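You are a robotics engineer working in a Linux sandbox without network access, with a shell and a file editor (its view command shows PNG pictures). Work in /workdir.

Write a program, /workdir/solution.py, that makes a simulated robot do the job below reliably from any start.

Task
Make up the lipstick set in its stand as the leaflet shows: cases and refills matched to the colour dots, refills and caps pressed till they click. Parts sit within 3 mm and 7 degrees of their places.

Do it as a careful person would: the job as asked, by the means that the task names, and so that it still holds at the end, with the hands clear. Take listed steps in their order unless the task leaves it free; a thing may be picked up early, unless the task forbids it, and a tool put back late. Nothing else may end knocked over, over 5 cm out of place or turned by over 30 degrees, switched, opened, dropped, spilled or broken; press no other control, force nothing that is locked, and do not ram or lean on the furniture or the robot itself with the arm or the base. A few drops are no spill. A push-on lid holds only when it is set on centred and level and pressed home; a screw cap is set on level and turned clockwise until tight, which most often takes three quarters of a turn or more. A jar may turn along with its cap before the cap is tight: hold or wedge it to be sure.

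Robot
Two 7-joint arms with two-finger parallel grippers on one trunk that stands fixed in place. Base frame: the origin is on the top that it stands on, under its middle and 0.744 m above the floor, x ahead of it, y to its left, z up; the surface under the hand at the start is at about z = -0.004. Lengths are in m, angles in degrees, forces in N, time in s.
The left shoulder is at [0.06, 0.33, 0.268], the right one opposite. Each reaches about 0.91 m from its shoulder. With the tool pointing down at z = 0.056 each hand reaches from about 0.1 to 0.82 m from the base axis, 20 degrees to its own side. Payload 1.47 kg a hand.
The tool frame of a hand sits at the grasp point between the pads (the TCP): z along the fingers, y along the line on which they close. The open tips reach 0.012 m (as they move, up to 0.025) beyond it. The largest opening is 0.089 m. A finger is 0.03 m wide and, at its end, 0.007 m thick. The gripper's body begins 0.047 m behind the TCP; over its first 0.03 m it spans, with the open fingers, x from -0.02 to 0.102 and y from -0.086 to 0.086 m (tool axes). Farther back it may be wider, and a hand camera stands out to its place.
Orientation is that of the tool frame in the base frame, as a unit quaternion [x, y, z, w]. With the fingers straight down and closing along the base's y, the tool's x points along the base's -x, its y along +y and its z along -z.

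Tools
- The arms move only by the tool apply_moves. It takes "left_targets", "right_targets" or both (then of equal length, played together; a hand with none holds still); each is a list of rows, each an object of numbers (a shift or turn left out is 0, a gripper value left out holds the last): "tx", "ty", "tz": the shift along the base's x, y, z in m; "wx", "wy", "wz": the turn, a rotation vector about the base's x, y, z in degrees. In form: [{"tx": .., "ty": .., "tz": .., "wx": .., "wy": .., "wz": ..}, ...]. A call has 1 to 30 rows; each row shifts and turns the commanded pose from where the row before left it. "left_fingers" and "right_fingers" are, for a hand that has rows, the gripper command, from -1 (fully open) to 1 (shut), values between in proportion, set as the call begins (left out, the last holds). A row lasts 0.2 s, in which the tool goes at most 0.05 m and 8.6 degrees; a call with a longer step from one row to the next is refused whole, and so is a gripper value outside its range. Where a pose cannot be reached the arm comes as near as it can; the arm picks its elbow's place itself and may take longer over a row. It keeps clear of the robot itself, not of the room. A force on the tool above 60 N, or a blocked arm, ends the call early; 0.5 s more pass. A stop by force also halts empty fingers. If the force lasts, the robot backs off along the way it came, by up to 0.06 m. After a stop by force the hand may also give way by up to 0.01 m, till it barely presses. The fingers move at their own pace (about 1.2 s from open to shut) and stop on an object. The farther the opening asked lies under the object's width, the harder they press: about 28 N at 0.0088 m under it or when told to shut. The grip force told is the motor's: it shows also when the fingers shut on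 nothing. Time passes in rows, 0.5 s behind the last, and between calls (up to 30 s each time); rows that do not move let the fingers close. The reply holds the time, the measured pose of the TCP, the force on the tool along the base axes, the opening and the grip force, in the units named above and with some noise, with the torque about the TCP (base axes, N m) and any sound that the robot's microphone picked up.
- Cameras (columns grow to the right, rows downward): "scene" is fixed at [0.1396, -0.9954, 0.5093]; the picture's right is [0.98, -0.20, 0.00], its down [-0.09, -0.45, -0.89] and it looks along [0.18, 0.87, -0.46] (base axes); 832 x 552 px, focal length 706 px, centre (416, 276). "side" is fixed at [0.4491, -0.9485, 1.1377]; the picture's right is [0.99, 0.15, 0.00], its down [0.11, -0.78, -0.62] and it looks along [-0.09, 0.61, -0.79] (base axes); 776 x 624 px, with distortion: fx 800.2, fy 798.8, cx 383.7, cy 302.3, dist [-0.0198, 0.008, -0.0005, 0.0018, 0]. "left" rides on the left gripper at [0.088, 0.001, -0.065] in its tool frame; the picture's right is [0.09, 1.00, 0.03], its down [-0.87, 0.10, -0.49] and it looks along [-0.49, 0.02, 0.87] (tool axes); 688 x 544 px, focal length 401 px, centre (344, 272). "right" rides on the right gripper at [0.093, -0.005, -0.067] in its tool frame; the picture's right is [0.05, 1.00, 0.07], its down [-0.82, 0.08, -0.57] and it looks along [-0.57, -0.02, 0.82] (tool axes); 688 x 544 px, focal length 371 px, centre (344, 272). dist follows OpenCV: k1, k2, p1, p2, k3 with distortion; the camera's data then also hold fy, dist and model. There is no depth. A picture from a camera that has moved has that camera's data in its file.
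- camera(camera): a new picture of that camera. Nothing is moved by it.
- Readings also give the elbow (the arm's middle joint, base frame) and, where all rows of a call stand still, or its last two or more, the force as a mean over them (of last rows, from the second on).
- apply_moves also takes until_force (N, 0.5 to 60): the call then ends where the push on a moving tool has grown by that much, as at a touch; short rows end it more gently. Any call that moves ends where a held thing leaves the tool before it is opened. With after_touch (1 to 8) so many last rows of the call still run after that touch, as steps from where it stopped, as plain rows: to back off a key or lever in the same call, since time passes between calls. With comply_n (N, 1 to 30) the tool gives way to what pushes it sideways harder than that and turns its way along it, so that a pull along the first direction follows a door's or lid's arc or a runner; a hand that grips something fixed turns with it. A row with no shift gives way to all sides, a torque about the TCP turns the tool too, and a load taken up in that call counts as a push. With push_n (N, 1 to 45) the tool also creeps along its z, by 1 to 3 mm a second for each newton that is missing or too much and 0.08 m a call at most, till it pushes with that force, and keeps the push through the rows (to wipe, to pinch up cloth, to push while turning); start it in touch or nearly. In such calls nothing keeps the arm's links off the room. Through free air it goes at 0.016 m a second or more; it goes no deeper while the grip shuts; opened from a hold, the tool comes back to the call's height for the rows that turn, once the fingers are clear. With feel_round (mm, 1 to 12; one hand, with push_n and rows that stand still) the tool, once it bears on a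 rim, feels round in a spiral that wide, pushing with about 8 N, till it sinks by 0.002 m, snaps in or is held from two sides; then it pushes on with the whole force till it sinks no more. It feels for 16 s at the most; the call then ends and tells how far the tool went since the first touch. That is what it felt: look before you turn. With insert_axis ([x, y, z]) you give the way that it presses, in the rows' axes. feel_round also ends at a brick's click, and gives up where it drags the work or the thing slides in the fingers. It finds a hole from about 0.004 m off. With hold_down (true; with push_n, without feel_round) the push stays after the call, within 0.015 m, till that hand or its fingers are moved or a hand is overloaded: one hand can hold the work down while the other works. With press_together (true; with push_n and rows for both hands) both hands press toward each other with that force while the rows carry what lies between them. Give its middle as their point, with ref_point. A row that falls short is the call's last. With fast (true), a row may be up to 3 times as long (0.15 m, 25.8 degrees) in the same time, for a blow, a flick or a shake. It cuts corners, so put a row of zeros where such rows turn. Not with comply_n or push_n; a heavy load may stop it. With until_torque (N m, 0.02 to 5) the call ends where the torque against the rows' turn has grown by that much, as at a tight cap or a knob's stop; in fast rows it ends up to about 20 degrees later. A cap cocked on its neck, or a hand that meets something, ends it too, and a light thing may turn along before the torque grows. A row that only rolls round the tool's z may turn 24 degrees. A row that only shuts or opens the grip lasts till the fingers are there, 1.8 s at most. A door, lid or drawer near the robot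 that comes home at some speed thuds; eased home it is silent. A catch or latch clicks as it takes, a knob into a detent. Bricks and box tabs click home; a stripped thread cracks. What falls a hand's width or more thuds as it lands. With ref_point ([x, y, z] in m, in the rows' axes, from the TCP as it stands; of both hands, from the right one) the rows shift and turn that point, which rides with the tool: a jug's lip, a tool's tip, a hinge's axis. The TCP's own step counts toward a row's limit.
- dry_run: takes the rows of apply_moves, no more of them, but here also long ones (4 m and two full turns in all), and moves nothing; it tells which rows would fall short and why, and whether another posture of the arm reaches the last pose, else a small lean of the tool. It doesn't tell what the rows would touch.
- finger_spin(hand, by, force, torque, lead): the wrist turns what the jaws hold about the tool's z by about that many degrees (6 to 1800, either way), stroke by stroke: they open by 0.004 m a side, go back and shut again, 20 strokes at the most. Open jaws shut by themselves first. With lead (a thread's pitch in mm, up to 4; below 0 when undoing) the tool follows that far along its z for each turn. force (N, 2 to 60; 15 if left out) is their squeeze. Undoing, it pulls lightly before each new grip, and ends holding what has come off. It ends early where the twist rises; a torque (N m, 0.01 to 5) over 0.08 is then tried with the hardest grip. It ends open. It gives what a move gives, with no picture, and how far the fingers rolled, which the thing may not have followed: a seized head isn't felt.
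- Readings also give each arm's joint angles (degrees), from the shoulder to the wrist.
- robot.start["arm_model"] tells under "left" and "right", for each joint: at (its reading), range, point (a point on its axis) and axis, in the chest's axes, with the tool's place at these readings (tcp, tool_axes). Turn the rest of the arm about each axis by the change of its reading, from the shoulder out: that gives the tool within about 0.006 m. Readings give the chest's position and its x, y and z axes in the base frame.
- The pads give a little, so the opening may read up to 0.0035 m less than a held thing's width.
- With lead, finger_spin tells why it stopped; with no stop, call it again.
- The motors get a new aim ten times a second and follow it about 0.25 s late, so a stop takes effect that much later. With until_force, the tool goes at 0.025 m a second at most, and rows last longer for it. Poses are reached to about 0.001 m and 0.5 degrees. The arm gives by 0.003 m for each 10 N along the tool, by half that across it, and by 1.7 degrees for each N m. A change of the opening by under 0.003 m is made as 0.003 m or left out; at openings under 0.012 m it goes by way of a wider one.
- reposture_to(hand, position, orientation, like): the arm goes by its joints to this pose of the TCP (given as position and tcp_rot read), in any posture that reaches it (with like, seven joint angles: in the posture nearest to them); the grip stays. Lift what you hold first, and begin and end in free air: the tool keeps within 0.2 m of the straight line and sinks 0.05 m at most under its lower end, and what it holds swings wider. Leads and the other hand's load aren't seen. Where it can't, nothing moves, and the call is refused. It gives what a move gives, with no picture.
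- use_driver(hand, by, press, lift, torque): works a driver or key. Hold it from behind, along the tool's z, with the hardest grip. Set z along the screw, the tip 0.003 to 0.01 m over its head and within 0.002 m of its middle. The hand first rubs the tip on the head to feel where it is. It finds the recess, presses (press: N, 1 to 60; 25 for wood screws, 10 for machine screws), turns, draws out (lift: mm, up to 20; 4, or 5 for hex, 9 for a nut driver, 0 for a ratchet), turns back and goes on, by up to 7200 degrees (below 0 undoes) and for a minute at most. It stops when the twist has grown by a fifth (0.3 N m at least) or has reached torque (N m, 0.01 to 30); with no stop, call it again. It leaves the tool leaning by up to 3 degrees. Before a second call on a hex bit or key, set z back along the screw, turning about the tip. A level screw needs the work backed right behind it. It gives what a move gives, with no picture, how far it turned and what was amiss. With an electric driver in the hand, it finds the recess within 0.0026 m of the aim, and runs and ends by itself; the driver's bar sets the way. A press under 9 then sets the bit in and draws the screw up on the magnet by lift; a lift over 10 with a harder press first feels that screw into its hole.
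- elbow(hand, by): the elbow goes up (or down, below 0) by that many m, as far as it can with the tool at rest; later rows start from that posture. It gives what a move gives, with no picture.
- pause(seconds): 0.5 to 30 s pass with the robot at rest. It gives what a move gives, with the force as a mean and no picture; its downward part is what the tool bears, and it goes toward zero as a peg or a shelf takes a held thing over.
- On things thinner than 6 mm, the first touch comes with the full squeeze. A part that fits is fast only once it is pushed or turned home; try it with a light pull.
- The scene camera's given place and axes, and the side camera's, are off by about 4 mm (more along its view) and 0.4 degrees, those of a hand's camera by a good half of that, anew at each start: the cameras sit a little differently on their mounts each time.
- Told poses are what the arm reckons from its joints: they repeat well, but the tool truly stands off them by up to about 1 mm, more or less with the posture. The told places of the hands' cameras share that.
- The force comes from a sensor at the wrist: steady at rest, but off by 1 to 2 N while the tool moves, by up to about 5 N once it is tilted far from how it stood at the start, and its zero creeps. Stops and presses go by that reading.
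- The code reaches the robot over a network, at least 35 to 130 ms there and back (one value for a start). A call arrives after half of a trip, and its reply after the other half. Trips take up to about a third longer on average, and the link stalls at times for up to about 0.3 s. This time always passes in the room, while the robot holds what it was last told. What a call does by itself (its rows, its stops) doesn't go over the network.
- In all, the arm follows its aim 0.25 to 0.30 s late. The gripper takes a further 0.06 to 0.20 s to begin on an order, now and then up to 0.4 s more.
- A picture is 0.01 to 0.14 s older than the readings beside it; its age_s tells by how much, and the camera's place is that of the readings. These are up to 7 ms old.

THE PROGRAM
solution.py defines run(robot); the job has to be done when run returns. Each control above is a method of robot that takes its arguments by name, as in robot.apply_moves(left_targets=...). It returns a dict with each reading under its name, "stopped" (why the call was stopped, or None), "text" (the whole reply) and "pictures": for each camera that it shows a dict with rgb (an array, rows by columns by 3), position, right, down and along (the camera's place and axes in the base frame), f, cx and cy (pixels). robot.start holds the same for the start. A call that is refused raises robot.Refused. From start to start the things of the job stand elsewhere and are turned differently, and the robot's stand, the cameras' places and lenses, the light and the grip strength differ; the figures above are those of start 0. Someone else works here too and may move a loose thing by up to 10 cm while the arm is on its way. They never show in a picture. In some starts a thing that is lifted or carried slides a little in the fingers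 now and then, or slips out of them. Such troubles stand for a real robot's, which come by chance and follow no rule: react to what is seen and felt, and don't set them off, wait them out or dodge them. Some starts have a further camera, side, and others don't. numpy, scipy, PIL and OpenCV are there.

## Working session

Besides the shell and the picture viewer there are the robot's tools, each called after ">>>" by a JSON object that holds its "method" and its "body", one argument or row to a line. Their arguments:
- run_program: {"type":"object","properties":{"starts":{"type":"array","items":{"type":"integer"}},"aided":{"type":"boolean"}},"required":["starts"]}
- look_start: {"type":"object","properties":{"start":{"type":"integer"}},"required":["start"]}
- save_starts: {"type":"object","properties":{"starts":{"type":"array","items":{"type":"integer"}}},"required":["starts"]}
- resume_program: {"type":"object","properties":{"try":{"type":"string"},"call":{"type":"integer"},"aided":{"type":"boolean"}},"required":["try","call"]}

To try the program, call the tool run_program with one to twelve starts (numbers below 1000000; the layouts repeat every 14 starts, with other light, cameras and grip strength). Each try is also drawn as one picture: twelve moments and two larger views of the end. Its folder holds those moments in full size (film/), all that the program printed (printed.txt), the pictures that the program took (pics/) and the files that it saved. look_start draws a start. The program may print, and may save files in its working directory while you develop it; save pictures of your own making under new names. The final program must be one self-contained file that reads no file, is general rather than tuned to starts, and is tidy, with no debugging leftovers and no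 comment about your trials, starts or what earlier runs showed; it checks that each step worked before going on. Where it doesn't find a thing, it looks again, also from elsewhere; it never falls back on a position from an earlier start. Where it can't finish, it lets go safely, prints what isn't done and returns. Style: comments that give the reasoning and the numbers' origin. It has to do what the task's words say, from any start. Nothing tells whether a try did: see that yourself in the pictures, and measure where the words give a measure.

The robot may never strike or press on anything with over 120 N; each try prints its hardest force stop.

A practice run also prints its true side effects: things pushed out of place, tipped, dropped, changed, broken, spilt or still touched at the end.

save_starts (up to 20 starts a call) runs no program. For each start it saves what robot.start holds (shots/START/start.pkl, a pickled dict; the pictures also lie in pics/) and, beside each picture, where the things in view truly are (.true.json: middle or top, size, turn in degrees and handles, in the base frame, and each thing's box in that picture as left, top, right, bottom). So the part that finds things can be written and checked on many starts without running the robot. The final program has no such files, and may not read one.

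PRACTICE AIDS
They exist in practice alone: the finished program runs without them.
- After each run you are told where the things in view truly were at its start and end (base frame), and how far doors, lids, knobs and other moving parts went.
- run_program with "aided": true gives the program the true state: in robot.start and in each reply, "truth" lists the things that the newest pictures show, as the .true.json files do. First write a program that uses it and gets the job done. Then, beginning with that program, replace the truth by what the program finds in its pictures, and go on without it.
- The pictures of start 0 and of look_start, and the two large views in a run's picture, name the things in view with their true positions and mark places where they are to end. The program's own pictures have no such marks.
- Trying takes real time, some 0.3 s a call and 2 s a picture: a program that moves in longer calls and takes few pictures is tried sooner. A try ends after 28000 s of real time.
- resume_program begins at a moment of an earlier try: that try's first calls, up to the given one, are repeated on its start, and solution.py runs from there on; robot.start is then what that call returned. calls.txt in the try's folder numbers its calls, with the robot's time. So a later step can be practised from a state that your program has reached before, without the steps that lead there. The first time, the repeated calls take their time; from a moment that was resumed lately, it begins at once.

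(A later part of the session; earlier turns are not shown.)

```bash
cd /workdir && ls && wc -l src/* && cat src/i_job.py
```

```text
a.txt
b.txt
base0.py
base1.py
build.py
col.pkl
dev_collect.py
dev_log.py
dev_probe.py
dev_res.py
dev_run.py
dev_truth.py
draw.pkl
ed.py
final_v1.py
gt.py
held.pkl
held_out.pkl
hull.py
kin0.py
lg.py
lib.py
mk_draw.py
mk_held.py
mk_routes.py
mont.py
o.png
ov
pads.pkl
pics
plan.py
rec.pkl
res.py
routes.pkl
runs
sh.py
shots
show.py
sl
solution.py
src
src_bak1
src_bak2
src_bak3
st
start0
stats.pkl
t1.py
t_aim.py
t_cam.py
t_cam2.py
t_carry.py
t_col.py
t_draw.py
t_draw2.py
t_dry.py
t_feas.py
t_h2.py
t_held.py
t_home.py
t_hs.py
t_jump.py
t_l2.py
t_leaf.py
t_leaf2.py
t_leaf3.py
t_odd.py
t_parts.py
t_plot.py
t_rep.py
t_room.py
t_room2.py
t_routes.py
t_sc.py
t_sc2.py
t_sc3.py
t_stand.py
t_stand2.py
t_stats.py
t_surf.py
t_v.py
tables.pkl
tr.py
ut.py
v
v_held.py
v_surf.py
vf.py
vp.py
vz.py
x_held.py
x_pair.py
x_r.py
x_ref.py
x_slip.py
x_stick.py
x_stick2.py
z.py
   285 src/a_geometry.py
   194 src/b_things.py
   177 src/c_plan.py
   236 src/d_arm.py
   167 src/e_picture.py
    89 src/f1_stand.py
   337 src/f2_parts.py
   243 src/g_eyes.py
   152 src/h_grasps.py
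   440 src/i_job.py
  2320 total
# --------------------------------------------------------------------------- the job

HARDEST_PRESS = 50.                 # N; push fits are said to need up to about 42
CATCH = .0013                       # a part rests so far over its seat till its catch gives
PATIENCE = 20                       # setbacks with one kind of part before the job is given up


class Job:
    def __init__(self, robot):
        self.room, readings = Room(), dict(robot.start)
        self.arms = [Arm(robot, hand, readings, self.room) for hand in HANDS]
        self.arms[0].other, self.arms[1].other = self.arms[::-1]
        self.eyes = Eyes(robot, self.arms, self.room)
        self.troubles = Counter()       # setbacks by part, and misfits by cap and socket
        self.search_from = WORK_AREA
        self.part = self.socket = None  # what is being put in now, and where
        self.strikes = 0                # setbacks since it was picked up
        self.picked_with = None         # the tool's orientation then
        self.owed = None                # a step that has to come before any other

    def open_sockets(self, kind):
        """Where a part of this kind can go next."""
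        if kind is BRUSH:
            return [4] * ((BRUSH, 4) not in self.room.seated)
        return [socket for socket in range(4)
                if sum(place[1] == socket for place in self.room.seated) == KINDS.index(kind)]

    def choose(self, kind):
        """The next part and its socket. There is one part of each colour, which settles close calls."""
        sockets = self.open_sockets(kind)
        if sum(part.kind is kind for part in self.room.loose) < len(sockets):
            self.room.sought = kind
        parts = self.eyes.gather(kind, len(sockets), self.search_from)
        if not parts:
            raise Setback(f'no {kind.name} is to be seen')
        pairs = list(zip(parts, sockets))
        if kind in (CASE, REFILL):
            tints, colours = np.array([part.tint for part in parts]), self.room.colours[sockets]
            unlike = cdist(tints, colours) ** 2 + cdist(unit(tints), unit(colours)) ** 2
            pairs = [(parts[i], sockets[j]) for i, j in zip(*linear_sum_assignment(unlike))]
        return min(pairs, key=lambda pair: (self.troubles[pair[0]], length(pair[0].middle - self.room.stand.foot)))

    # ---- taking

    def reach(self, part):
        """Bring an open hand over a loose part; give the arm and its way down."""
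        for grasps_of, play in itertools.product((ready_grasps, makeshift_grasps), (.016, .008)):
            if found := self.enter_with(self.arms, part, part.width + play, grasps_of(part)):
                return found
        self.eyes.confirm(part)
        if part in self.room.loose and not upright(part):
            self.roll_free(part)
        raise Setback(f'there is no room to grasp the {part.kind.name}')

    def enter_with(self, arms, part, opening, options):
        """Bring the arm that suits best to the beginning of an option; give it and its way, or None."""
        plans = []
        for arm in arms:
            ways = Space(self.room, arm.hand, opening, without=[part.foot]).ways(arm.q, options)
            plans += [(way.cost, arm, itertools.chain([way], ways)) for way in itertools.islice(ways, 1)]
        # After a setback chance has a say, so that the same thing isn't tried over and over.
        for _, arm, ways in sorted(plans, key=lambda plan: plan[0] + self.troubles[part] * RANDOM.random()):
            arm.set_opening(opening)
            with suppress(Setback):
                return arm, arm.enter(ways)
        return None

    def roll_free(self, part):
        """Roll a part away from what it has come to lie against."""
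        if found := self.enter_with(self.arms, part, 0, strokes(self.room, part)):
            arm, way = found
            _, (start, R), (end, _) = way.poses
            with arm.reaching():
                if arm.approach(start, R):
                    arm.touch_down(start[2] - .016)
                    arm.shift(end - start, step=.002, push_n=3)

    def take(self, part):
        """Pick a loose part up, after a last look from just over it, and give the arm that has it."""
        planned = replace(part)
        arm, way = self.reach(part)
        if part not in self.eyes.scan(self.eyes.picture(arm)):
            self.eyes.confirm(part)
            if part not in self.room.loose:
                raise Setback(f'the {part.kind.name} is gone from its place')
            arm.enter([way])
        if not part.is_near(planned):
            raise Setback(f'the {part.kind.name} is not where it was seen before')
        spin = swing_onto(planned.axis, part.axis)
        (over, R), (p, _) = [(part.middle + spin @ (at - planned.middle), spin @ facing) for at, facing in way.poses]
        arm.move(over, R)
        with arm.reaching(unit(over - p)):
            if not arm.approach(p, R):
                if length(arm.p - p) > .003:
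                    raise Setback(f'the fingers met something on the way to the {part.kind.name}')
                arm.shift(.001 * Z)     # that was the table
            arm.grip(part)
            self.room.loose.remove(part)
            self.picked_with, self.strikes = arm.R, 0
        return arm

    def put_down(self, arm):
        """Set the part down in the open, from where any grasp can be had."""
        room, load, opening = self.room, arm.load, arm.load.width + .012
        R = pose_for(load, WORK_AREA, Z, Y)[1] if by_head(load) else self.picked_with
        way = arm.enter(Space(room, arm.hand, opening).ways(arm.q, resting_places(room, load, arm.p, R)))
        with arm.reaching():
            arm.approach(*way.poses[-1])
            part = at_rest(arm.carried, room.level)
            arm.release(opening)
        arm.check_rid_of(load)
        room.loose.append(part)

    def hand_over(self, giver):
        """Pass a part to the other hand, which takes it by the head. Tells whether there was room for that."""
        taker, opening = giver.other, giver.load.width + .02

        def receiving(q=None):
            p, R = (giver.p, giver.R) if q is None else tool_pose(giver.hand, q)
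            hand = giver.spheres(q)[:-len(giver.load.spheres())]
            return Space(self.room, taker.hand, opening, hand).ways(taker.q, receptions(giver.load.moved(p, R), R))

        fingers = placed(hand_spheres(opening), *receptions(giver.load, np.eye(3))[0][1][-1])
        if gaps_to(fingers[fingers[:, 3] < .008], hand_spheres(giver.opening)).min() < .003:
            return False
        taker.set_opening(opening)
        space = Space(self.room, giver.hand, giver.opening, load=giver.load)
        ways = space.ways(giver.q, offerings(self.room, giver.load, giver.hand), each=1)
        pairs = ((way, reply) for way in itertools.islice(ways, self.strikes, 300, 3)
                 for reply in itertools.islice(receiving(way.postures[0]), 1))
        giver.enter(way for way, _ in sorted(itertools.islice(pairs, 16), key=lambda pair: pair[0].cost + pair[1].cost))
        (back, R), (p, _) = taker.enter(receiving(), other_stays=True).poses
        planned = giver.carried
        giver.load = fit_held([self.eyes.picture(arm) for arm in self.arms], giver.load, giver.p, giver.R)
        if not giver.carried.is_near(planned):
            raise Setback(f'the {planned.kind.name} has shifted in the fingers')
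        shift = giver.carried.middle - planned.middle
        part, p = planned.moved(shift, np.eye(3)), p + shift
        taker.move(back + shift, R)
        with taker.reaching(part.axis):
            if not taker.approach(p, R):
                raise Setback('the hands touched as one was to pass a part to the other')
            taker.grip(part)
            giver.release(opening)
        return True

    # ---- putting in

    def insert(self, arm, socket):
        """Lower the held part into its place and let go.

        The caps look alike, but not every case has a catch for every cap. One that finds
        none sinks right down to the case's shoulder; it is kept, to be tried on the next.
        """
        room, kind, opening = self.room, arm.load.kind, arm.load.width + .010
        space = Space(room, arm.hand, opening, without=[room.stand.over_socket(socket)])
        options = insertions(room.stand, arm.load, socket)
        way = arm.enter(space.ways(arm.q, with_detour(options, room.stand.cap_to_top) if kind is CAP else options))
        (over, planned), home = way.poses[0], self.eyes.take_aim(arm, socket).home(kind, socket)
        arm.other.give_way(arm.spheres(way.postures, guard=0), gap=.005)
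        p, R = pose_for(arm.load, home.foot, Z, planned[:, 1])
        if length((p - over)[:2]) > .012 or length(rotation_between(planned, R)) > 6 * DEG:
            raise Setback(f'the {kind.name} has shifted against the stand')
        over, arm.clicked = np.r_[p[:2], over[2]], False
        if kind is CAP:
            p = self.feel_height(arm, over, p, R)
        arm.move(over, R)
        with arm.reaching():
            if not self.sink(arm, p, R):
                raise Setback(f'the {kind.name} does not go into its place')
            # Each time that a case is tried again, it takes less to give it a chance.
            caught = arm.clicked or arm.p[2] - p[2] > CATCH * (.8 - .3 * self.troubles[self.part, socket])
            if kind is CAP and not caught and self.draw_off(arm, socket):
                self.troubles[self.part, socket] += 1
                return
            load = arm.load
            arm.release(opening)
            if kind in (CASE, CAP):
                # Thin walls cling to the pads. Rocking sways the hand's body, 0.15 m up, toward what is near.
                arm.rock(np.clip(space.gaps(arm.q[None])[0, WALLS_AND_LEAFLET].min() / .15, 4 * DEG, 6 * DEG))
        arm.check_rid_of(load)
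        room.seated.append((kind, socket))
        if kind is CASE and not self.eyes.case_at_home(arm, socket):
            self.owed = partial(self.feel_case, arm, kind, socket)
        elif kind in (REFILL, CAP) and not arm.clicked:
            # The robot counts an arm as blocked once it has given by 36 mm, as an outstretched one would.
            too_soft = kind is CAP and give(arm.hand, arm.q)[2] * HARDEST_PRESS > .036
            self.owed = partial(self.press_home, arm.other if too_soft else arm, kind, socket)

    def feel_height(self, arm, over, p, R):
        """Correct the height of a cap's seat, which no camera tells finely enough, by touching the stand with it."""
        top = p + self.room.stand.cap_to_top
        arm.move(np.r_[top[:2], over[2]], R)
        with arm.reaching():
            if arm.approach(top + .008 * Z, R):
                arm.touch_down(top[2] - .011)
            error = arm.p[2] - top[2]
        if abs(error) > .006:
            raise Setback('the cap does not touch the stand where it should')
        return p + error * Z

    def sink(self, arm, p, R):
        """Go down till the part bears, and tell whether it is in.

        If it bears on the rim, it is lifted and tried at the next point of a spiral, some
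        1.3 mm from its neighbours: sliding it on the rim would tilt it and drag the stand.
        """
        kind = arm.load.kind
        clear = ((kind.mouth - kind.seat) * self.room.scale + .005) * Z
        for k in (0, *range(2, 20)):
            if not arm.approach(p + .0008 * np.sqrt(k) * heading(2.4 * k) + clear, R):
                return False
            if self.lower(arm, p[2], .006 if kind in (REFILL, CAP) else .0035):
                return arm.p[2] > p[2] - .0035      # beside its case, a refill would go 6 mm too deep
            arm.shift((p + clear - arm.p) * Z, step=.005)
        return False

    @staticmethod
    def lower(arm, height, leeway):
        """Tell whether the tool gets down to about this height. A first stop may be a chamfer that guides the part."""
        for _ in range(2):
            arm.touch_down(height - .009)
            if arm.p[2] < height + leeway:
                return True
        return False

    def draw_off(self, arm, socket):
        """Pull lightly at the held part and tell whether it comes off its case; if not, both are set back.

        A case is so light that mere friction lifts it. So the part is swayed on its way up,
        and a picture must show the case at home before it can have left its 15 mm deep socket,
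        and again when the part is clear of it.
        """
        (p, R), share = (arm.p, arm.R), np.linspace(0, 1, 29)

        def leaves_case(rise):
            path = (np.outer(np.minimum(1.4 * share, 1), rise * Z)
                    + sway * np.sin(7 * np.pi * share)[:, None] * heading(np.pi * (share + 2 * RANDOM.random())))
            arm.play([arm.rows(step)[0] for step in np.diff(path, axis=0)])
            return self.eyes.case_at_home(arm, socket)

        for sway in (.0018, .001, .0026, .0018):
            arm.move(p + .004 * Z, R, step=.003, until_force=TOUCH)
            if leaves_case(.0095) and leaves_case(.007):
                return True
            arm.move(np.r_[p[:2], arm.p[2]], R)
            if not self.lower(arm, p[2], .004):
                self.sink(arm, p, R)
        return False

    def press(self, arm, most_slide):
        """Push down ever harder till it clicks or the part slides in the fingers.

        A pushing arm bends outward, which would drag the stand; each step allows for that.
        """
        (p, R), yielding = (arm.p, arm.R), give(arm.hand, arm.q)
        sent = np.zeros(6)
        with suppress(Stopped):     # then the robot takes the push back by itself
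            for _ in range(25):
                step = -yielding * np.clip(HARDEST_PRESS + 1 - arm.force[2], 1, 4)
                step += .5 * np.r_[(p - arm.p) * [1, 1, 0], rotation_between(arm.R, R)]
                sent += step
                arm.shift(step[:3], step[3:], step=.002)
                if arm.clicked or arm.force[2] > HARDEST_PRESS or p[2] - arm.p[2] > most_slide:
                    break
            back = np.r_[(arm.p[2] - p[2]) * Z, 0, 0, 0] - sent
            arm.shift(back[:3], back[3:], step=.005)

    def hover(self, first, part, socket, opening, hold=None):
        """Bring this hand, or else the other, over a part in its place.

        Gives the arm, the part as its camera places it, and the tool's orientation.
        """
        options = insertions(self.room.stand, held_by_head(part, hold), socket)
        for arm in (first, first.other):
            if found := self.enter_with([arm], part, opening, options):
                return arm, self.eyes.locate_stand(self.eyes.picture(arm)).home(part.kind, socket), found[1].poses[0][1]
        raise Setback(f'no hand gets to the {part.kind.name} in the stand')

    @staticmethod
    def touch_top(arm, p, R):
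        """Set the shut fingertips on a part, and tell whether they bear at about this pose."""
        if arm.approach(p + .006 * Z, R):
            arm.touch_down(p[2] - .007)
        return abs(arm.p[2] - p[2]) < .004

    def unseat(self, arm, kind, socket, why):
        """A part is not home after all, and has to be begun anew."""
        self.room.seated.remove((kind, socket))
        self.troubles[self.part, socket] += 1
        self.owed = partial(self.retrieve, arm, kind, socket)
        raise Setback(f'the {kind.name} {why}')

    def feel_case(self, arm, kind, socket):
        """Feel for the rim of a case that a picture has left in doubt."""
        case = self.room.stand.home(kind, socket)
        arm, case, R = self.hover(arm, case, socket, 0, case.height)
        with arm.reaching():
            there = self.touch_top(arm, *pose_for(held_by_head(case, case.height), case.foot, Z, R[:, 1]))
        self.owed = None
        if not there:
            self.unseat(arm, kind, socket, 'is not felt in its place')

    def press_home(self, arm, kind, socket):
        """Press a part that has settled in its place till it clicks.

        A cap is pressed on its top with the shut fingertips. A refill is gripped by its
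        barrel, to spare the lipstick; if the pads slide, they are set on its collar.
        """
        part = self.room.stand.home(kind, socket)
        opening, holds = (0, [part.height]) if kind is CAP else (part.width + .010, [None, part.firm + .002])
        arm, part, R = self.hover(arm, part, socket, opening, holds[0])
        arm.clicked = False
        with arm.reaching():
            for hold in holds:
                p, _ = pose_for(held_by_head(part, hold), part.foot + CATCH * Z, Z, R[:, 1])
                if kind is CAP:
                    there = self.touch_top(arm, p, R)
                elif there := arm.approach(p, R):
                    arm.set_opening(0)
                    there = abs(arm.opening - part.width) < .003
                if there:
                    self.press(arm, .004)
                arm.set_opening(opening)
                if arm.clicked or not there:
                    break
        self.owed = None
        if not arm.clicked:
            self.unseat(arm, kind, socket, 'did not click' if there else 'is not felt in its place')

    def retrieve(self, arm, kind, socket):
        """Feel for a part that may be in its place without being home, and take it out to begin anew."""
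        part = self.room.stand.home(kind, socket)
        opening = part.width + .012
        arm, part, R = self.hover(arm, part, socket, opening)
        self.owed, self.search_from = None, part.foot
        with arm.reaching():
            if not arm.approach(pose_for(held_by_head(part), part.foot + CATCH * Z, Z, R[:, 1])[0], R):
                raise Setback(f'something lies by the place of the {kind.name}')
            arm.grip(part)
            if kind in (REFILL, CAP) and not self.draw_off(arm, socket):
                print(f'The {kind.name} holds against a light pull, though no click was heard.')
                arm.release(opening)
                self.room.seated.append((kind, socket))

    # ---- the whole

    def deliver(self, arm, socket):
        """Bring a held part one stage nearer to its place."""
        if self.strikes >= 3:
            self.put_down(arm)
            self.eyes.scan(self.eyes.look_at(self.room.stand.over_socket(socket), .28, (25, 40)))
        elif by_head(arm.load):
            self.insert(arm, socket)
        elif not self.hand_over(arm):
            self.put_down(arm)

    def step(self, kind):
        arm = next((arm for arm in self.arms if arm.load), None)
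        if self.owed:
            self.owed()
        elif not arm:
            self.part, self.socket = self.choose(kind)
            self.search_from = self.part.middle
            self.take(self.part)
        else:
            if kind is CAP:
                self.socket = min(self.open_sockets(CAP), key=lambda socket: self.troubles[self.part, socket])
            self.deliver(arm, self.socket)

    def note_slip(self, arm, lost):
        """A part that slips right over its place may have dropped in; else it is looked for below."""
        self.search_from = lost.middle * [1, 1, 0]
        if self.room.stand and length((lost.foot - self.room.stand.over_socket(self.socket))[:2]) < .012:
            self.owed = partial(self.retrieve, arm, lost.kind, self.socket)

    def persist(self, step, is_done, kind=None):
        """Repeat a step till something is done. Each try begins from what is known by then."""
        setbacks, self.room.sought = 0, None
        while not is_done():
            try:
                if not self.room.stand:
                    for picture in self.eyes.find_blocks(WORK_AREA):
                        Surfaces(picture, self.room).update()
                step()
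            except Setback as setback:
                print(f'Setback: {setback}.')
                setbacks, self.strikes = setbacks + 1, self.strikes + 1
                self.troubles[self.part] += 1
                self.room.sought = kind
                if self.part:
                    self.part.sure = False
                if isinstance(setback, Slipped):
                    self.note_slip(setback.arm, setback.part)
                if setbacks > PATIENCE:
                    raise

    def take_stock(self):
        """Find every part before any is moved: the hands have to keep clear of them all."""
        unsought = list(KINDS)

        def seek():
            self.eyes.gather(unsought[0], 1 if unsought[0] is BRUSH else 4, WORK_AREA)
            unsought.pop(0)

        self.eyes.find_room()
        self.persist(seek, lambda: not unsought)

    def work(self):
        for kind in KINDS:
            self.persist(partial(self.step, kind), lambda: not self.open_sockets(kind) and not self.owed, kind)

    def leave(self):
        """Set down whatever is still held, and take the hands well clear of everything."""
        for arm in self.arms * 2:       # the second round is for what failed in the first
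            try:
                if arm.load:
                    self.put_down(arm)
                if self.room.stand:
                    places = [self.room.stand.foot] + [part.middle for part in self.room.parts()]
                    arm.give_way(with_radii(np.array(places), np.array([.1])))
            except Setback as setback:
                print(f'Setback: {setback}.')

    def report(self):
        places = [(kind, socket) for kind in KINDS for socket in ([4] if kind is BRUSH else range(4))]
        undone = [f'{kind.name} in place {socket + 1}' for kind, socket in places
                  if (kind, socket) not in self.room.seated or self.owed and self.owed.args[1:] == (kind, socket)]
        print(f'Not done: {", ".join(undone)}.' if undone else 'The set is complete.')


def run(robot):
    job = Job(robot)
    try:
        job.take_stock()
        job.work()
    except Exception as error:      # whatever it is, the hands must still let go
        print(f'The job is given up: {error}.')
    job.leave()
    job.report()
```

```bash
cd /workdir && cat src/a_geometry.py src/b_things.py src/c_plan.py
```

```text
"""Make up the lipstick set in the leaflet's order: cases, refills, caps, brush.

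The hand cameras find everything. A part that stands upright is taken from above and
put straight in. A part that lies is taken from above by its foot and passed to the
other hand, which grips its head along the axis: so every insertion is a straight push
down. All lengths are in m, angles in radians unless a name says otherwise.
"""
import copy
import itertools
import re
from collections import Counter
from contextlib import contextmanager, suppress
from dataclasses import dataclass, field, replace
from functools import partial

import cv2
import numpy as np
from scipy import ndimage
from scipy.optimize import linear_sum_assignment
from scipy.spatial.distance import cdist
from scipy.spatial.transform import Rotation

# --------------------------------------------------------------------------- geometry

X, Y, Z = np.eye(3)
DEG = np.pi / 180
TOOL_DOWN = np.diag([-1., 1., -1.])
HANDS = ('left', 'right')
OTHER = {'left': 'right', 'right': 'left'}
NO_SPHERES = np.zeros((0, 4))
FAR = 9.
RANDOM = np.random.default_rng(0)


class Setback(Exception):
    """A step did not work out; the caller looks again and tries another way."""


def unit(v):
    return v / np.maximum(np.linalg.norm(v, axis=-1, keepdims=True), 1e-12)


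def length(v):
    return np.linalg.norm(v, axis=-1)


def turn(axis, angle):
    """Rotation matrices about coordinate axis 0, 1 or 2."""
    angle = np.asarray(angle, float)
    i, j = (axis + 1) % 3, (axis + 2) % 3
    R = np.zeros(angle.shape + (3, 3))
    R[..., axis, axis] = 1
    R[..., i, i] = R[..., j, j] = np.cos(angle)
    R[..., j, i] = np.sin(angle)
    R[..., i, j] = -R[..., j, i]
    return R


def heading(angle):
    return turn(2, angle)[..., 0]


def grid(*ranges):
    """Every combination of the given values, one to a row."""
    return np.stack(np.meshgrid(*ranges, indexing='ij'), -1).reshape(-1, len(ranges))


def frame(z, y):
    """The orientation with this z axis and with its y axis as near to y as can be."""
    x = unit(np.cross(y, z))
    return np.stack([x, np.cross(unit(z), x), unit(z) + 0 * x], -1)


def rotation_between(R_from, R_to):
    return Rotation.from_matrix(R_to @ R_from.T).as_rotvec()


def swing_onto(a, b):
    """The least rotation that takes one direction to another nearby."""
    return Rotation.from_rotvec(np.cross(a, b)).as_matrix()


def beads(start, end, radius):
    """Spheres (x, y, z, radius) strung closely enough to stand for a capsule."""
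    count = int(np.ceil(length(np.subtract(end, start)) / (1.1 * radius))) + 1
    return np.c_[np.linspace(start, end, count), np.full(count, radius)]


def with_radii(centres, radii):
    return np.concatenate([centres, np.broadcast_to(radii[:, None], centres.shape[:-1] + (1,))], -1)


def placed(spheres, p, R):
    """Spheres given in a frame, for one or many poses p, R of that frame."""
    return with_radii(spheres[:, :3] @ np.swapaxes(R, -1, -2) + p[..., None, :], spheres[:, 3])


def gaps_to(spheres, others):
    """Each sphere's gap to the nearest of the others."""
    gaps = (cdist(spheres.reshape(-1, 4)[:, :3], others[:, :3]) - others[:, 3]).min(1, initial=FAR)
    return gaps.reshape(spheres.shape[:-1]) - spheres[..., 3]


def climb(score, start, spread, rounds=14, count=160):
    """The values near 'start' that score best, and their score: each round draws round the best of the last."""
    middle, shape = np.array(start, float), np.diag(spread)
    for _ in range(rounds):
        draws = middle + RANDOM.normal(size=(count, len(shape))) @ shape
        best = draws[np.argsort(-score(draws))[:count // 8]]
        middle, shape = best.mean(0), (best - middle) / np.sqrt(len(best))
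    return middle, score(middle[None])[0]


# --------------------------------------------------------------------------- the robot

# The right arm with all joints at zero, from its shoulder; this is robot.start's
# arm_model turned back to zero. Its axes are z and y in turn. The left arm is its
# mirror image and reads the same angles.
SHOULDER = np.array([0.06, -0.33, 0.268])
JOINT_POINTS = np.array([[0, 0, 0], [0, 0, 0], [0, 0, .293], [.0525, 0, .293],
                         [-.025, 0, .6355], [-.025, 0, .6355], [-.101, 0, .7325]])
TCP_AT_ZERO = np.array([-.101, 0, .8823])
TOOL_AT_ZERO = np.diag([-1., -1., 1.])
JOINT_RANGE = DEG * np.array([[-175, 175], [-116, 118], [-175, 175], [-3, 181],
                              [-175, 175], [-95, 178], [-175, 175]])
MIRROR = {'right': np.array([1., 1., 1.]), 'left': np.array([1., -1., 1.])}
FULL_OPENING = 0.089
PAD_HALF_WIDTH = 0.016

# Capsules (link, from, to, radius) that follow the arm's outline in the fixed cameras.
ARM_CAPSULES = [
    (0, (0, 0, -.25), (0, 0, -.1), .050), (0, (0, 0, -.05), (0, 0, 0), .052),
    (1, (0, -.015, 0), (0, .075, 0), .052),
    (2, (0, .08, .03), (0, .08, .125), .045), (2, (0, .04, .125), (0, .04, .125), .048),
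    (2, (0, 0, .125), (0, 0, .22), .048),
    (3, (.026, .01, .257), (.026, .01, .257), .048),
    (3, (.0525, .02, .293), (.0525, -.065, .293), .048),
    (4, (.027, -.075, .325), (-.025, -.075, .39), .040),
    (4, (-.025, -.04, .39), (-.025, -.04, .39), .045),
    (4, (-.025, 0, .395), (-.025, 0, .49), .045),
    (5, (-.025, -.04, .53), (-.025, -.04, .53), .033),
    (5, (-.025, -.07, .565), (-.025, -.07, .6), .033),
    (5, (-.025, -.055, .6355), (-.025, .01, .6355), .043),
    (6, (-.063, 0, .6355), (-.063, 0, .6355), .043),
    (6, (-.101, 0, .63), (-.101, 0, .72), .043)]
ARM_SPHERES = np.vstack([beads(a, b, r) for _, a, b, r in ARM_CAPSULES])
ARM_LINKS = np.concatenate([[k] * len(beads(a, b, r)) for k, a, b, r in ARM_CAPSULES])
# The camera mast between the arms, and the plugs behind the arms' feet.
MAST_SPHERES = np.vstack([
    beads((0, 0, 0), (0, 0, .04), .054), beads((-.1, 0, .105), (.05, 0, .105), .028),
    beads((-.02, 0, .13), (-.155, 0, .65), .03), beads((-.155, 0, .7), (-.13, 0, .81), .06),
    [(-.01, .33, .04, .035), (-.01, -.33, .04, .035)]])
# dry_run tells that the robot keeps 16 mm from its links, and out of a zone at their feet.
LINK_GUARD = .016
FOOT_GUARDS = np.vstack([beads((.081, y, .055), (.072, y, .1), .066) for y in (.33, -.33)])


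def link_frames(q):
    """Rotation and shift of each link of the right arm, for postures q (..., 7)."""
    R = np.broadcast_to(np.eye(3), q.shape[:-1] + (3, 3))
    t = np.broadcast_to(SHOULDER, q.shape[:-1] + (3,))
    frames = [(R, t)]
    for i, point in enumerate(JOINT_POINTS):
        turned = R @ turn(2 - i % 2, q[..., i])
        R, t = turned, t + (R - turned) @ point
        frames.append((R, t))
    return frames


def link_spheres(hand, q, guard=0.):
    centres = np.concatenate([ARM_SPHERES[ARM_LINKS == k, :3] @ np.swapaxes(R, -1, -2) + t[..., None, :]
                              for k, (R, t) in enumerate(link_frames(q))], -2)
    return with_radii(centres * MIRROR[hand], ARM_SPHERES[:, 3] + guard)


def tool_pose(hand, q):
    R, t = link_frames(q)[7]
    m = MIRROR[hand]
    return (R @ TCP_AT_ZERO + t) * m, R @ TOOL_AT_ZERO * np.outer(m, m)


def jacobian(hand, q):
    """Shift (rows 0-2) and turn (rows 3-5) of the tool for each joint's turn."""
    frames = link_frames(q)
    tcp = frames[7][0] @ TCP_AT_ZERO + frames[7][1]
    axes = np.array([R[:, 2 - i % 2] for i, (R, _) in enumerate(frames[:7])])
    points = np.array([R @ p + t for p, (R, t) in zip(JOINT_POINTS, frames)])
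    m = MIRROR[hand]
    return np.c_[np.cross(axes, tcp - points) * m, axes * m * m[1]].T


def give(hand, q):
    """Shift and turn of the tool for each newton that pushes it up.

    The joints' stiffness (N m a radian) is fitted to the readings under a push of 50 N;
    the 0.3 mm on top is the robot's own figure.
    """
    J = jacobian(hand, q)
    return (J / [1150, 1150, 770, 770, 770, 600, 600]) @ J[2] + np.r_[.0003 * Z, 0, 0, 0]


def joint_room(q):
    """How far the joint nearest to its stop can still turn."""
    return np.minimum(q - JOINT_RANGE[:, 0], JOINT_RANGE[:, 1] - q).min(-1)


def postures(hand, p, R):
    """All postures that put the tool at p, R, with the last joint taken in 5 degree steps.

    That joint fixes the wrist's centre, whose distance from the shoulder fixes the
    elbow's bend; the other angles follow in two times two ways.
    """
    m = MIRROR[hand]
    q7 = np.arange(-165, 166, 5) * DEG
    R6 = (R * np.outer(m, m)) @ TOOL_AT_ZERO @ turn(2, -q7)
    wrist = p * m - SHOULDER + R6 @ (JOINT_POINTS[5] - TCP_AT_ZERO)
    upper, fore = JOINT_POINTS[3], JOINT_POINTS[4] - JOINT_POINTS[3]
    a, b = length(upper), length(fore)
    found = []
    with np.errstate(invalid='ignore'):
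        q4 = np.arccos(upper @ fore / (a * b)) + np.arccos(
            (length(wrist) ** 2 - a * a - b * b) / (2 * a * b))
        s4 = (-turn(1, -q4) @ upper - fore).T       # the shoulder as link 4 sees it
        s6 = -np.einsum('nji,nj->in', R6, wrist)    # and as link 6 does
        for flip, side in itertools.product((1, -1), repeat=2):
            q6 = flip * np.arccos(s4[2] / np.hypot(s6[0], s6[2])) - np.arctan2(s6[0], s6[2])
            q5 = np.arctan2(0, s4[0]) - np.arctan2(s6[1], np.cos(q6) * s6[0] + np.sin(q6) * s6[2])
            R3 = R6 @ turn(1, -q6) @ turn(2, -q5) @ turn(1, -q4)
            found.append(np.c_[np.arctan2(side * R3[:, 1, 2], side * R3[:, 0, 2]),
                               side * np.arccos(R3[:, 2, 2]),
                               np.arctan2(side * R3[:, 2, 1], -side * R3[:, 2, 0]), q4, q5, q6, q7])
        middle = JOINT_RANGE.mean(1)
        q = (np.vstack(found) - middle + np.pi) % (2 * np.pi) - np.pi + middle
        return q[joint_room(q) > 3 * DEG]


def follow_line(hand, q, p, R):
    """Postures along a straight tool move, with the least joint motion as the robot does it.

    Gives None where the line cannot be followed.
    """
    p0, R0 = tool_pose(hand, q)
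    swing = rotation_between(R0, R)
    path = [q]
    for t in np.linspace(0, 1, int(max(length(p - p0) / .008, length(swing) / .06)) + 2)[1:]:
        for _ in range(2):
            at, facing = tool_pose(hand, q)
            error = np.r_[p0 + t * (p - p0) - at,
                          rotation_between(facing, Rotation.from_rotvec(t * swing).as_matrix() @ R0)]
            J = jacobian(hand, q)
            q = q + J.T @ np.linalg.solve(J @ J.T + 1e-5 * np.eye(6), error)
        if joint_room(q) < DEG or length(error) > .003 or np.abs(q - path[-1]).max() > .2:
            return None
        path.append(q)


def tip_reach(opening):
    """How far the fingertips stand past the TCP; they swing on links 55 mm long."""
    return np.sqrt(.055 ** 2 - (opening / 2 - .009) ** 2) - .030


def pad_corners(opening):
    """The pad on the tool's +y side; it is 32 mm wide, 39 mm long and 6.5 mm thick."""
    return grid((-PAD_HALF_WIDTH, PAD_HALF_WIDTH), (0, .0065), (-.039, 0)) + [0, opening / 2, tip_reach(opening)]


def hand_spheres(opening):
    """The gripper in its tool frame, as measured with the other hand's camera."""
    tip, y = tip_reach(opening), opening / 2
    finger = np.array(
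        [(x, y + .0033, tip - .0033, .0033) for x in np.linspace(-.0127, .0127, 5)]      # pad
        + [(x, y + .0033, tip - z, .0033) for x in (-.0127, .0127) for z in (.011, .019, .027, .035)]
        + [(0, y + .007, tip - z, .007) for z in (.015, .025, .035)]                     # its rib
        + [(x, y + .011, tip - .048, .010) for x in (-.007, .007)]                       # knuckle
        + [(0, .5 * y + .016, -.038, .013), (0, y + .028, tip - .058, .010),             # links
           (0, .8 * y + .043, tip - .071, .013)])
    body = ([(x, s, -.066, .021) for x in (-.007, .014) for s in (-.033, 0, .033)]
            + [(.002, -.018, -.095, .035), (.002, .018, -.095, .035), (0, 0, -.13, .045),
               (-.04, 0, -.093, .023), (-.04, 0, -.112, .023),                           # box
               (.052, 0, -.111, .013), (.073, 0, -.095, .013), (.097, 0, -.078, .026)])  # camera
    return np.vstack([finger, finger * [1, -1, 1, 1], body])




# --------------------------------------------------------------------------- the things

# Sizes were measured in the hand cameras' pictures and hold for a stand 0.22 m long.
# All things of the set scale with the stand, whose length is measured at every start.

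@dataclass(frozen=True)
class Kind:
    name: str
    zones: tuple    # (upper end, radius, surface) of each cylinder, from the foot up
    stands: bool    # whether it is laid out on its foot
    gold: float     # height of the middle of its largest gold band
    seat: float     # height of the foot over the stand's top when the part is home
    mouth: float    # height there of the rim that it has to pass
    hold: float     # height over the foot at which the fingertips end when it is put in


CASE = Kind('case', ((.026, .0100, 'colour'), (.0283, .0100, 'gold'), (.0402, .0082, 'gold')),
            stands=True, gold=.033, seat=-.0154, mouth=0, hold=.021)
REFILL = Kind('refill', ((.0214, .0064, 'gold'), (.0296, .0064, 'colour'), (.0337, .0064, 'gold'),
                         (.046, .0054, 'colour')),
              stands=False, gold=.011, seat=.0060, mouth=.0246, hold=.025)
CAP = Kind('cap', ((.0043, .0108, 'gold'), (.0455, .0107, 'clear')),
           stands=False, gold=.003, seat=.0130, mouth=.0246, hold=.024)
BRUSH = Kind('brush', ((.057, .0056, 'black'), (.068, .0053, 'gold'), (.079, .0038, 'gold'),
                       (.0905, .002, 'any')),
             stands=True, gold=.067, seat=-.0154, mouth=0, hold=.040)
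KINDS = (CASE, REFILL, CAP, BRUSH)      # in the leaflet's order

STAND_SIZE = np.array([.220, .067, .0249])
SOCKETS = np.array([(x, .008, STAND_SIZE[2]) for x in (-.084, -.041, .002, .045, .088)])
DOTS = SOCKETS[:4] - .028 * Y
HOLDER_SIZE = np.array([.210, .043, .0154])
HOLES = np.array([(x, 0, .005) for x in (-.084, -.042, 0, .042, .084)])     # their floors
EASEL_SIZE = np.array([.185, .403, .255])
BOARD_LEAN = .78        # the leaflet leans back over this share of its easel's depth
# The table stands in a corner, with a wall just behind its far and its left edge.
TABLE_SIZE = np.array([.825, 1.255, 0])
WALL_GAP = .01
# The flange at the foot of each arm.
FLANGES = np.vstack([np.c_[(SHOULDER * [1, 1, 0] + .053 * heading(np.arange(24) * 15 * DEG)) * m,
                           np.full(24, .010)] for m in MIRROR.values()])


@dataclass(eq=False)
class Part:
    """A case, refill, cap or brush; the axis points from the foot to the head."""
    kind: Kind
    foot: np.ndarray
    axis: np.ndarray
    scale: float
    tints: list = field(default_factory=list)       # (slant, tint) of each look at its colour
    sure: bool = True                               # whether the way it rests is beyond doubt

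    @property
    def height(self):
        return self.kind.zones[-1][0] * self.scale

    @property
    def width(self):
        return 2 * self.kind.zones[0][1] * self.scale

    @property
    def firm(self):
        """The length from the foot up to the lipstick or the bristles."""
        return self.kind.zones[-2 if self.kind in (REFILL, BRUSH) else -1][0] * self.scale

    @property
    def middle(self):
        return self.at(self.height / 2)

    @property
    def odd(self):
        """Whether it rests otherwise than its kind is laid out."""
        return abs(self.axis[2] - self.kind.stands) > .01

    @property
    def tint(self):
        """A glossy side seen at a glance mirrors the table, so the squarest looks count most."""
        slants, tints = zip(*self.tints or [(1, (0, 0))])
        return np.average(tints, 0, np.sin(slants) ** 12)

    def at(self, height):
        return self.foot + height * self.axis

    def moved(self, p, R):
        return replace(self, foot=R @ self.foot + p, axis=R @ self.axis)

    def seen_from(self, p, R):
        return self.moved(-R.T @ p, R.T)

    def is_near(self, other):
        """Whether a grasp planned for the one will do, with a small correction, for the other."""
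        return length(self.middle - other.middle) < .008 and self.axis @ other.axis > np.cos(8 * DEG)

    def spheres(self):
        return beads(self.at(self.width / 3), self.at(self.height - self.width / 3), .53 * self.width)


@dataclass
class Block:
    """A box that stands level: the middle of its underside, its turn and its size."""
    foot: np.ndarray
    yaw: float
    size: np.ndarray

    def to_world(self, local):
        return self.foot + np.asarray(local) @ turn(2, self.yaw).T

    def to_local(self, points):
        return (points - self.foot) @ turn(2, self.yaw)

    def corners(self, margin=0.):
        return self.to_world(grid((-.5, .5), (-.5, .5), (0, 1)) * (self.size + [2 * margin, 2 * margin, 0]))

    def inset(self, points):
        """How far points lie inside the outline seen from above."""
        return (self.size[:2] / 2 - np.abs(self.to_local(points)[..., :2])).min(-1)

    def distance(self, points):
        over = np.abs(self.to_local(points) - Z * self.size[2] / 2) - self.size / 2
        return length(np.maximum(over, 0)) + np.minimum(over.max(-1), 0)


# The dark mat under each arm; parts may lie across its edge.
FOOT_PLATES = [Block(np.array([.053, y, -.012]), 0, np.array([.170, .128, .012])) for y in (.33, -.33)]


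class Stand(Block):
    @property
    def scale(self):
        return self.size[0] / STAND_SIZE[0]

    def over_socket(self, socket, height=0.):
        return self.to_world((SOCKETS[socket] + height * Z) * self.scale)

    @property
    def cap_to_top(self):
        """From a cap's seat to the bare top between two dots, where the fingers clear the lipsticks."""
        return turn(2, self.yaw) @ [.0215, -.034, -CAP.seat] * self.scale

    def home(self, kind, socket):
        return Part(kind, self.over_socket(socket, kind.seat), Z, self.scale)


class Easel(Block):
    """The leaflet: a board that leans back from the near lower edge."""

    def corners(self, margin=0., low=0.):
        """'low' leaves that share of the board out, at its foot."""
        wedge = np.array([(x - .5, y, z) for x, z in ((low * BOARD_LEAN, low), (1, 0), (BOARD_LEAN, 1))
                          for y in (-.5, .5)])
        return self.to_world(wedge * (self.size + [2 * margin, 2 * margin, margin]))

    def distance(self, points):
        board = unit(np.array([-self.size[2], 0, BOARD_LEAN * self.size[0]]))
        return np.maximum(super().distance(points), (self.to_local(points) + X * self.size[0] / 2) @ board)


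@dataclass
class Room:
    """All that is known of the surroundings."""
    table: Block = None
    easel: Easel = None
    stand: Stand = None
    holder: Block = None
    scale: float = 1.
    colours: np.ndarray = None                      # the tints of the four dots
    loose: list = field(default_factory=list)
    seated: list = field(default_factory=list)      # (kind, socket)
    caution: float = 0.                             # extra gap to walls and leaflet, after a bump
    sought: Kind = None                             # a kind that is missing or has given trouble

    @property
    def level(self):
        return self.table.foot[2]

    def blocks(self):
        return [block for block in (self.stand, self.holder) if block]

    def floor_at(self, point):
        """The height of what a part would rest on there."""
        return self.level + max([block.size[2] for block in self.blocks() if block.inset(point) > 0], default=0)

    def openness(self, points, but=None):
        """How far points on the table are from the nearest thing or edge."""
        things = np.vstack([MAST_SPHERES, FOOT_GUARDS] + [part.spheres() for part in self.parts() if part is not but])
        return np.min([block.distance(points) for block in self.blocks()] + [
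            -self.easel.inset(points), self.table.inset(points), gaps_to(with_radii(points, np.zeros(1)), things)], 0)

    def parts(self):
        return self.loose + [self.stand.home(*place) for place in self.seated]


# --------------------------------------------------------------------------- planning

# About how far a turn of each joint by one radian moves the arm.
LEVERS = np.array([.5, .5, .35, .35, .2, .25, .08])
# The gaps to the table, walls, leaflet, things and the rest of the robot are kept apart,
# for the tool and for the links; last comes the arm's gap to itself. DOUBT is how wrong
# each may be (the links add the play of the elbow); ROOMY is wanted on top in transit.
DOUBT = np.array([.0005, .010, .004, .001, .002, .01, .015, .012, .01, .002, LINK_GUARD])
WALLS_AND_LEAFLET = [1, 2, 6, 7]
ROOMY = np.array([.070, .040, .030, .025, .030, .06, .030, .030, .03, .030, .012])


def plain(hand, q):
    """Whether a posture is fit to pause in: tool low and downward, wrist bent and well out.

    reposture_to only takes a posture near the one asked. With a straight wrist, or with
    the upper arm leaning far back, the nearest that it finds may be quite another.
    """
    p, R = tool_pose(hand, q)
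    wrist = p - .2 * R[..., 2] - SHOULDER * MIRROR[hand]
    return ((p[..., 2] < .5) & (p[..., 0] > 0) & (R[..., 2, 2] < 0) & (length(wrist[..., :2]) > .15)
            & (np.abs(q[..., 5]) > 15 * DEG) & (q[..., 1] > -52 * DEG))


@dataclass
class Way:
    """Straight tool moves from pose to pose, with the postures that they pass through."""
    cost: float
    poses: list
    postures: np.ndarray


class Space:
    """Where one arm can go with its fingers at one opening."""

    def __init__(self, room, hand, opening, avoid=NO_SPHERES, load=None, without=()):
        self.room, self.hand, self.load = room, hand, load
        self.tool = np.vstack([hand_spheres(opening), load.spheres() if load else NO_SPHERES])
        self.parts = np.vstack([FLANGES] + [part.spheres() for part in room.parts() if not any(
            length((part.foot - point)[:2]) < .004 for point in without)])
        other_foot = link_spheres(OTHER[hand], np.zeros(7), LINK_GUARD)[ARM_LINKS == 0]
        self.robot = np.vstack([MAST_SPHERES, FOOT_GUARDS, other_foot, avoid])

    def _gaps_of(self, spheres):
        room, centres = self.room, spheres[..., :3]
        local = room.table.to_local(centres)
        to_walls = (room.table.size / 2 - local)[..., :2]
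        # Beyond the table's right edge is a bed, with its head and pillows toward the far wall.
        to_bed = np.maximum(room.table.size[1] + .07 - to_walls[..., 1], local[..., 2] - .7 * (1 - to_walls[..., 0]))
        table, walls, easel, blocks = np.array(np.broadcast_arrays(
            local[..., 2], np.minimum(to_walls.min(-1) + WALL_GAP, to_bed) - room.caution,
            room.easel.distance(centres) - room.caution,
            np.min([block.distance(centres) for block in room.blocks()], 0, initial=FAR))) - spheres[..., 3]
        return np.stack([table, walls, easel, np.minimum(blocks, gaps_to(spheres, self.parts)),
                         gaps_to(spheres, self.robot)], -1).min(-2)

    def tool_gaps(self, p, R):
        return self._gaps_of(placed(self.tool, p, R)) - DOUBT[:5]

    def gaps(self, q):
        """The eleven gaps for each of the postures q; all are positive where it is free."""
        tool, links = placed(self.tool, *tool_pose(self.hand, q)), link_spheres(self.hand, q)
        own = np.min([(length(a[:, :, None, :3] - b[:, None, :, :3]) - a[:, :, None, 3] - b[:, None, :, 3]).min((1, 2))
                      for a, b in ((tool[:, self.tool[:, 3] > .005], links[:, ARM_LINKS < 6]),
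                                   (links[:, ARM_LINKS > 4], links[:, ARM_LINKS < 3]))], 0)
        return np.c_[self._gaps_of(tool), self._gaps_of(links[:, ARM_LINKS > 0]), own] - DOUBT

    def ways(self, q_now, options, each=6):
        """Up to so many ways to run through each of the options (cost, poses), roughly the best first."""
        ranked = []
        for cost, poses in options:
            points = np.vstack([np.linspace(a[0], b[0], 7) for a, b in zip(poses, poses[1:] + poses[-1:])])
            gaps = self.tool_gaps(points, poses[-1][1]).min(0)
            if gaps.min() > 0:
                # A gap that shrinks to nothing weighs as much as a metre of travel.
                cost += np.exp(-gaps[1:] / [.015, .008, .003, .008]).sum()
                q = postures(self.hand, *poses[-1])
                # Stops, a straight elbow or wrist, leaning back and twisting make moves unsure.
                poor = (np.exp(-joint_room(q) / (8 * DEG)) + np.exp((35 * DEG - q[:, 3]) / (10 * DEG))
                        + np.exp(-np.abs(q[:, 5]) / (15 * DEG)) + 2 * np.maximum(-50 * DEG - q[:, 1], 0)
                        + .08 * q[:, 2] ** 2 + .04 * q[:, 4] ** 2)
                ranked += [(c, poses, posture) for c, posture in
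                           zip(cost + poor + .4 * length((q - q_now) * LEVERS), q)]
        ranked.sort(key=lambda entry: entry[0])
        tries = Counter()
        for first in range(0, len(ranked), 250):
            batch = ranked[first:first + 250]
            gaps = self.gaps(np.array([entry[2] for entry in batch]))[:, 5:]
            costs = np.array([entry[0] for entry in batch]) + np.exp(-np.maximum(gaps, 0) / .015).sum(1)
            for i in np.argsort(costs):
                _, poses, q = batch[i]
                if gaps[i].min() > 0 and tries[id(poses)] < each:
                    tries[id(poses)] += 1
                    path = self.follow(q, poses[-2::-1])
                    if path is not None:
                        yield Way(costs[i], poses, path[::-1])

    def follow(self, q, poses):
        """The postures on straight moves from q through the poses, or None if they aren't free."""
        path = q[None]
        for pose in poses:
            line = follow_line(self.hand, path[-1], *pose)
            if line is None or self.gaps(line[1:]).min() < 0:
                return None
            path = np.vstack([path, line])
        return path

    def route(self, start, goal):
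        """Postures to pass on straight joint moves, with as much room around as can be had."""
        ends = np.array([start, goal])
        end_gaps = self.gaps(ends)
        if end_gaps[1].min() < 0:
            raise Setback(f'something is in the way of the {self.hand} arm')

        def free(a, b):
            q = np.linspace(a, b, int(np.abs(b - a) @ LEVERS / .02) + 2)
            # Where an end is tight, the gap only has to widen with the distance from it.
            away = np.maximum(length((q - ends[:, None]) * LEVERS) - .04, 0)[..., None]
            need = np.minimum(share * ROOMY, (np.minimum(end_gaps * .7, end_gaps - .001)[:, None]
                                              + .25 * share * away).min(0))
            return all((self.gaps(q[i::4]) >= need[i::4]).all() for i in range(min(4, len(q))))

        for share, draws in ((1, 150), (.5, 400), (.2, 1000)):
            paths = [path for _ in range(4 if self.load else 1) if (path := self.join(start, goal, free, draws))]
            if paths:
                return min((self.lowered(path, free) if self.load else path for path in paths), key=self.peril)[1:]
        raise Setback(f'no free route for the {self.hand} arm')

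    def join(self, start, goal, free, draws):
        """The corners of a path, or None: two random trees grow till they meet, then corners are cut."""
        path = [start, goal] if free(start, goal) else None
        trees = [[[start]], [[goal]]]
        for draw in range(draws):
            if path:
                break
            aim = np.clip(start + RANDOM.random() * (goal - start) + RANDOM.normal(size=7)
                          * RANDOM.uniform(.1, .4 + min(draw / 60, 1.5)), *(JOINT_RANGE + [.08, -.08]).T)
            mine, theirs = trees[draw % 2], trees[1 - draw % 2]
            branch = min(mine, key=lambda b: length((b[-1] - aim) * LEVERS))
            q = branch[-1] + (aim - branch[-1]) * min(1, .25 / length((aim - branch[-1]) * LEVERS))
            if plain(self.hand, q) and free(branch[-1], q):
                mine.append(branch + [q])
                facing = min(theirs, key=lambda b: length((b[-1] - q) * LEVERS))
                if free(q, facing[-1]):
                    path = (mine[-1] + facing[::-1])[::-1 if draw % 2 else 1]
        if not path:
            return None
        short, i = [start], 0
        while i < len(path) - 1:
            i = next(j for j in range(len(path) - 1, i, -1) if j == i + 1 or free(path[i], path[j]))
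            short.append(path[i])
        return short

    def peril(self, path):
        """How badly a held part could fall along a path; a corner weighs as much as a short, low move."""
        q = np.vstack([np.linspace(a, b, 8) for a, b in zip(path, path[1:])])
        p = tool_pose(self.hand, q[1:])[0]
        # What falls within 0.1 m of the table's edge or the leaflet may roll out of reach.
        inside = np.minimum(self.room.table.inset(p), -self.room.easel.inset(p))
        fall = p[:, 2] + 2 * np.maximum(.1 - inside, 0)
        return length(np.diff(q, axis=0) * LEVERS) @ fall ** 2 + .006 * len(path)

    def lowered(self, path, free):
        """Shift or add corners at random, so that a part is carried low and over the open table."""
        least = self.peril(path)
        for _ in range(700):
            i = RANDOM.integers(1, len(path))
            j = min(i + RANDOM.integers(2), len(path) - 1)
            q = (path[i - 1] + path[j]) / 2
            q += (j - i) * RANDOM.uniform(.6, 1) * (path[i] - q) + RANDOM.normal(size=7) * RANDOM.uniform(.2, .7) ** 2
            bent = path[:i] + [q] + path[j:]
            if (joint_room(q) > 5 * DEG and plain(self.hand, q) and (peril := self.peril(bent)) < .99 * least
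                    and free(path[i - 1], q) and free(q, path[j])):
                path, least = bent, peril
        return path
```

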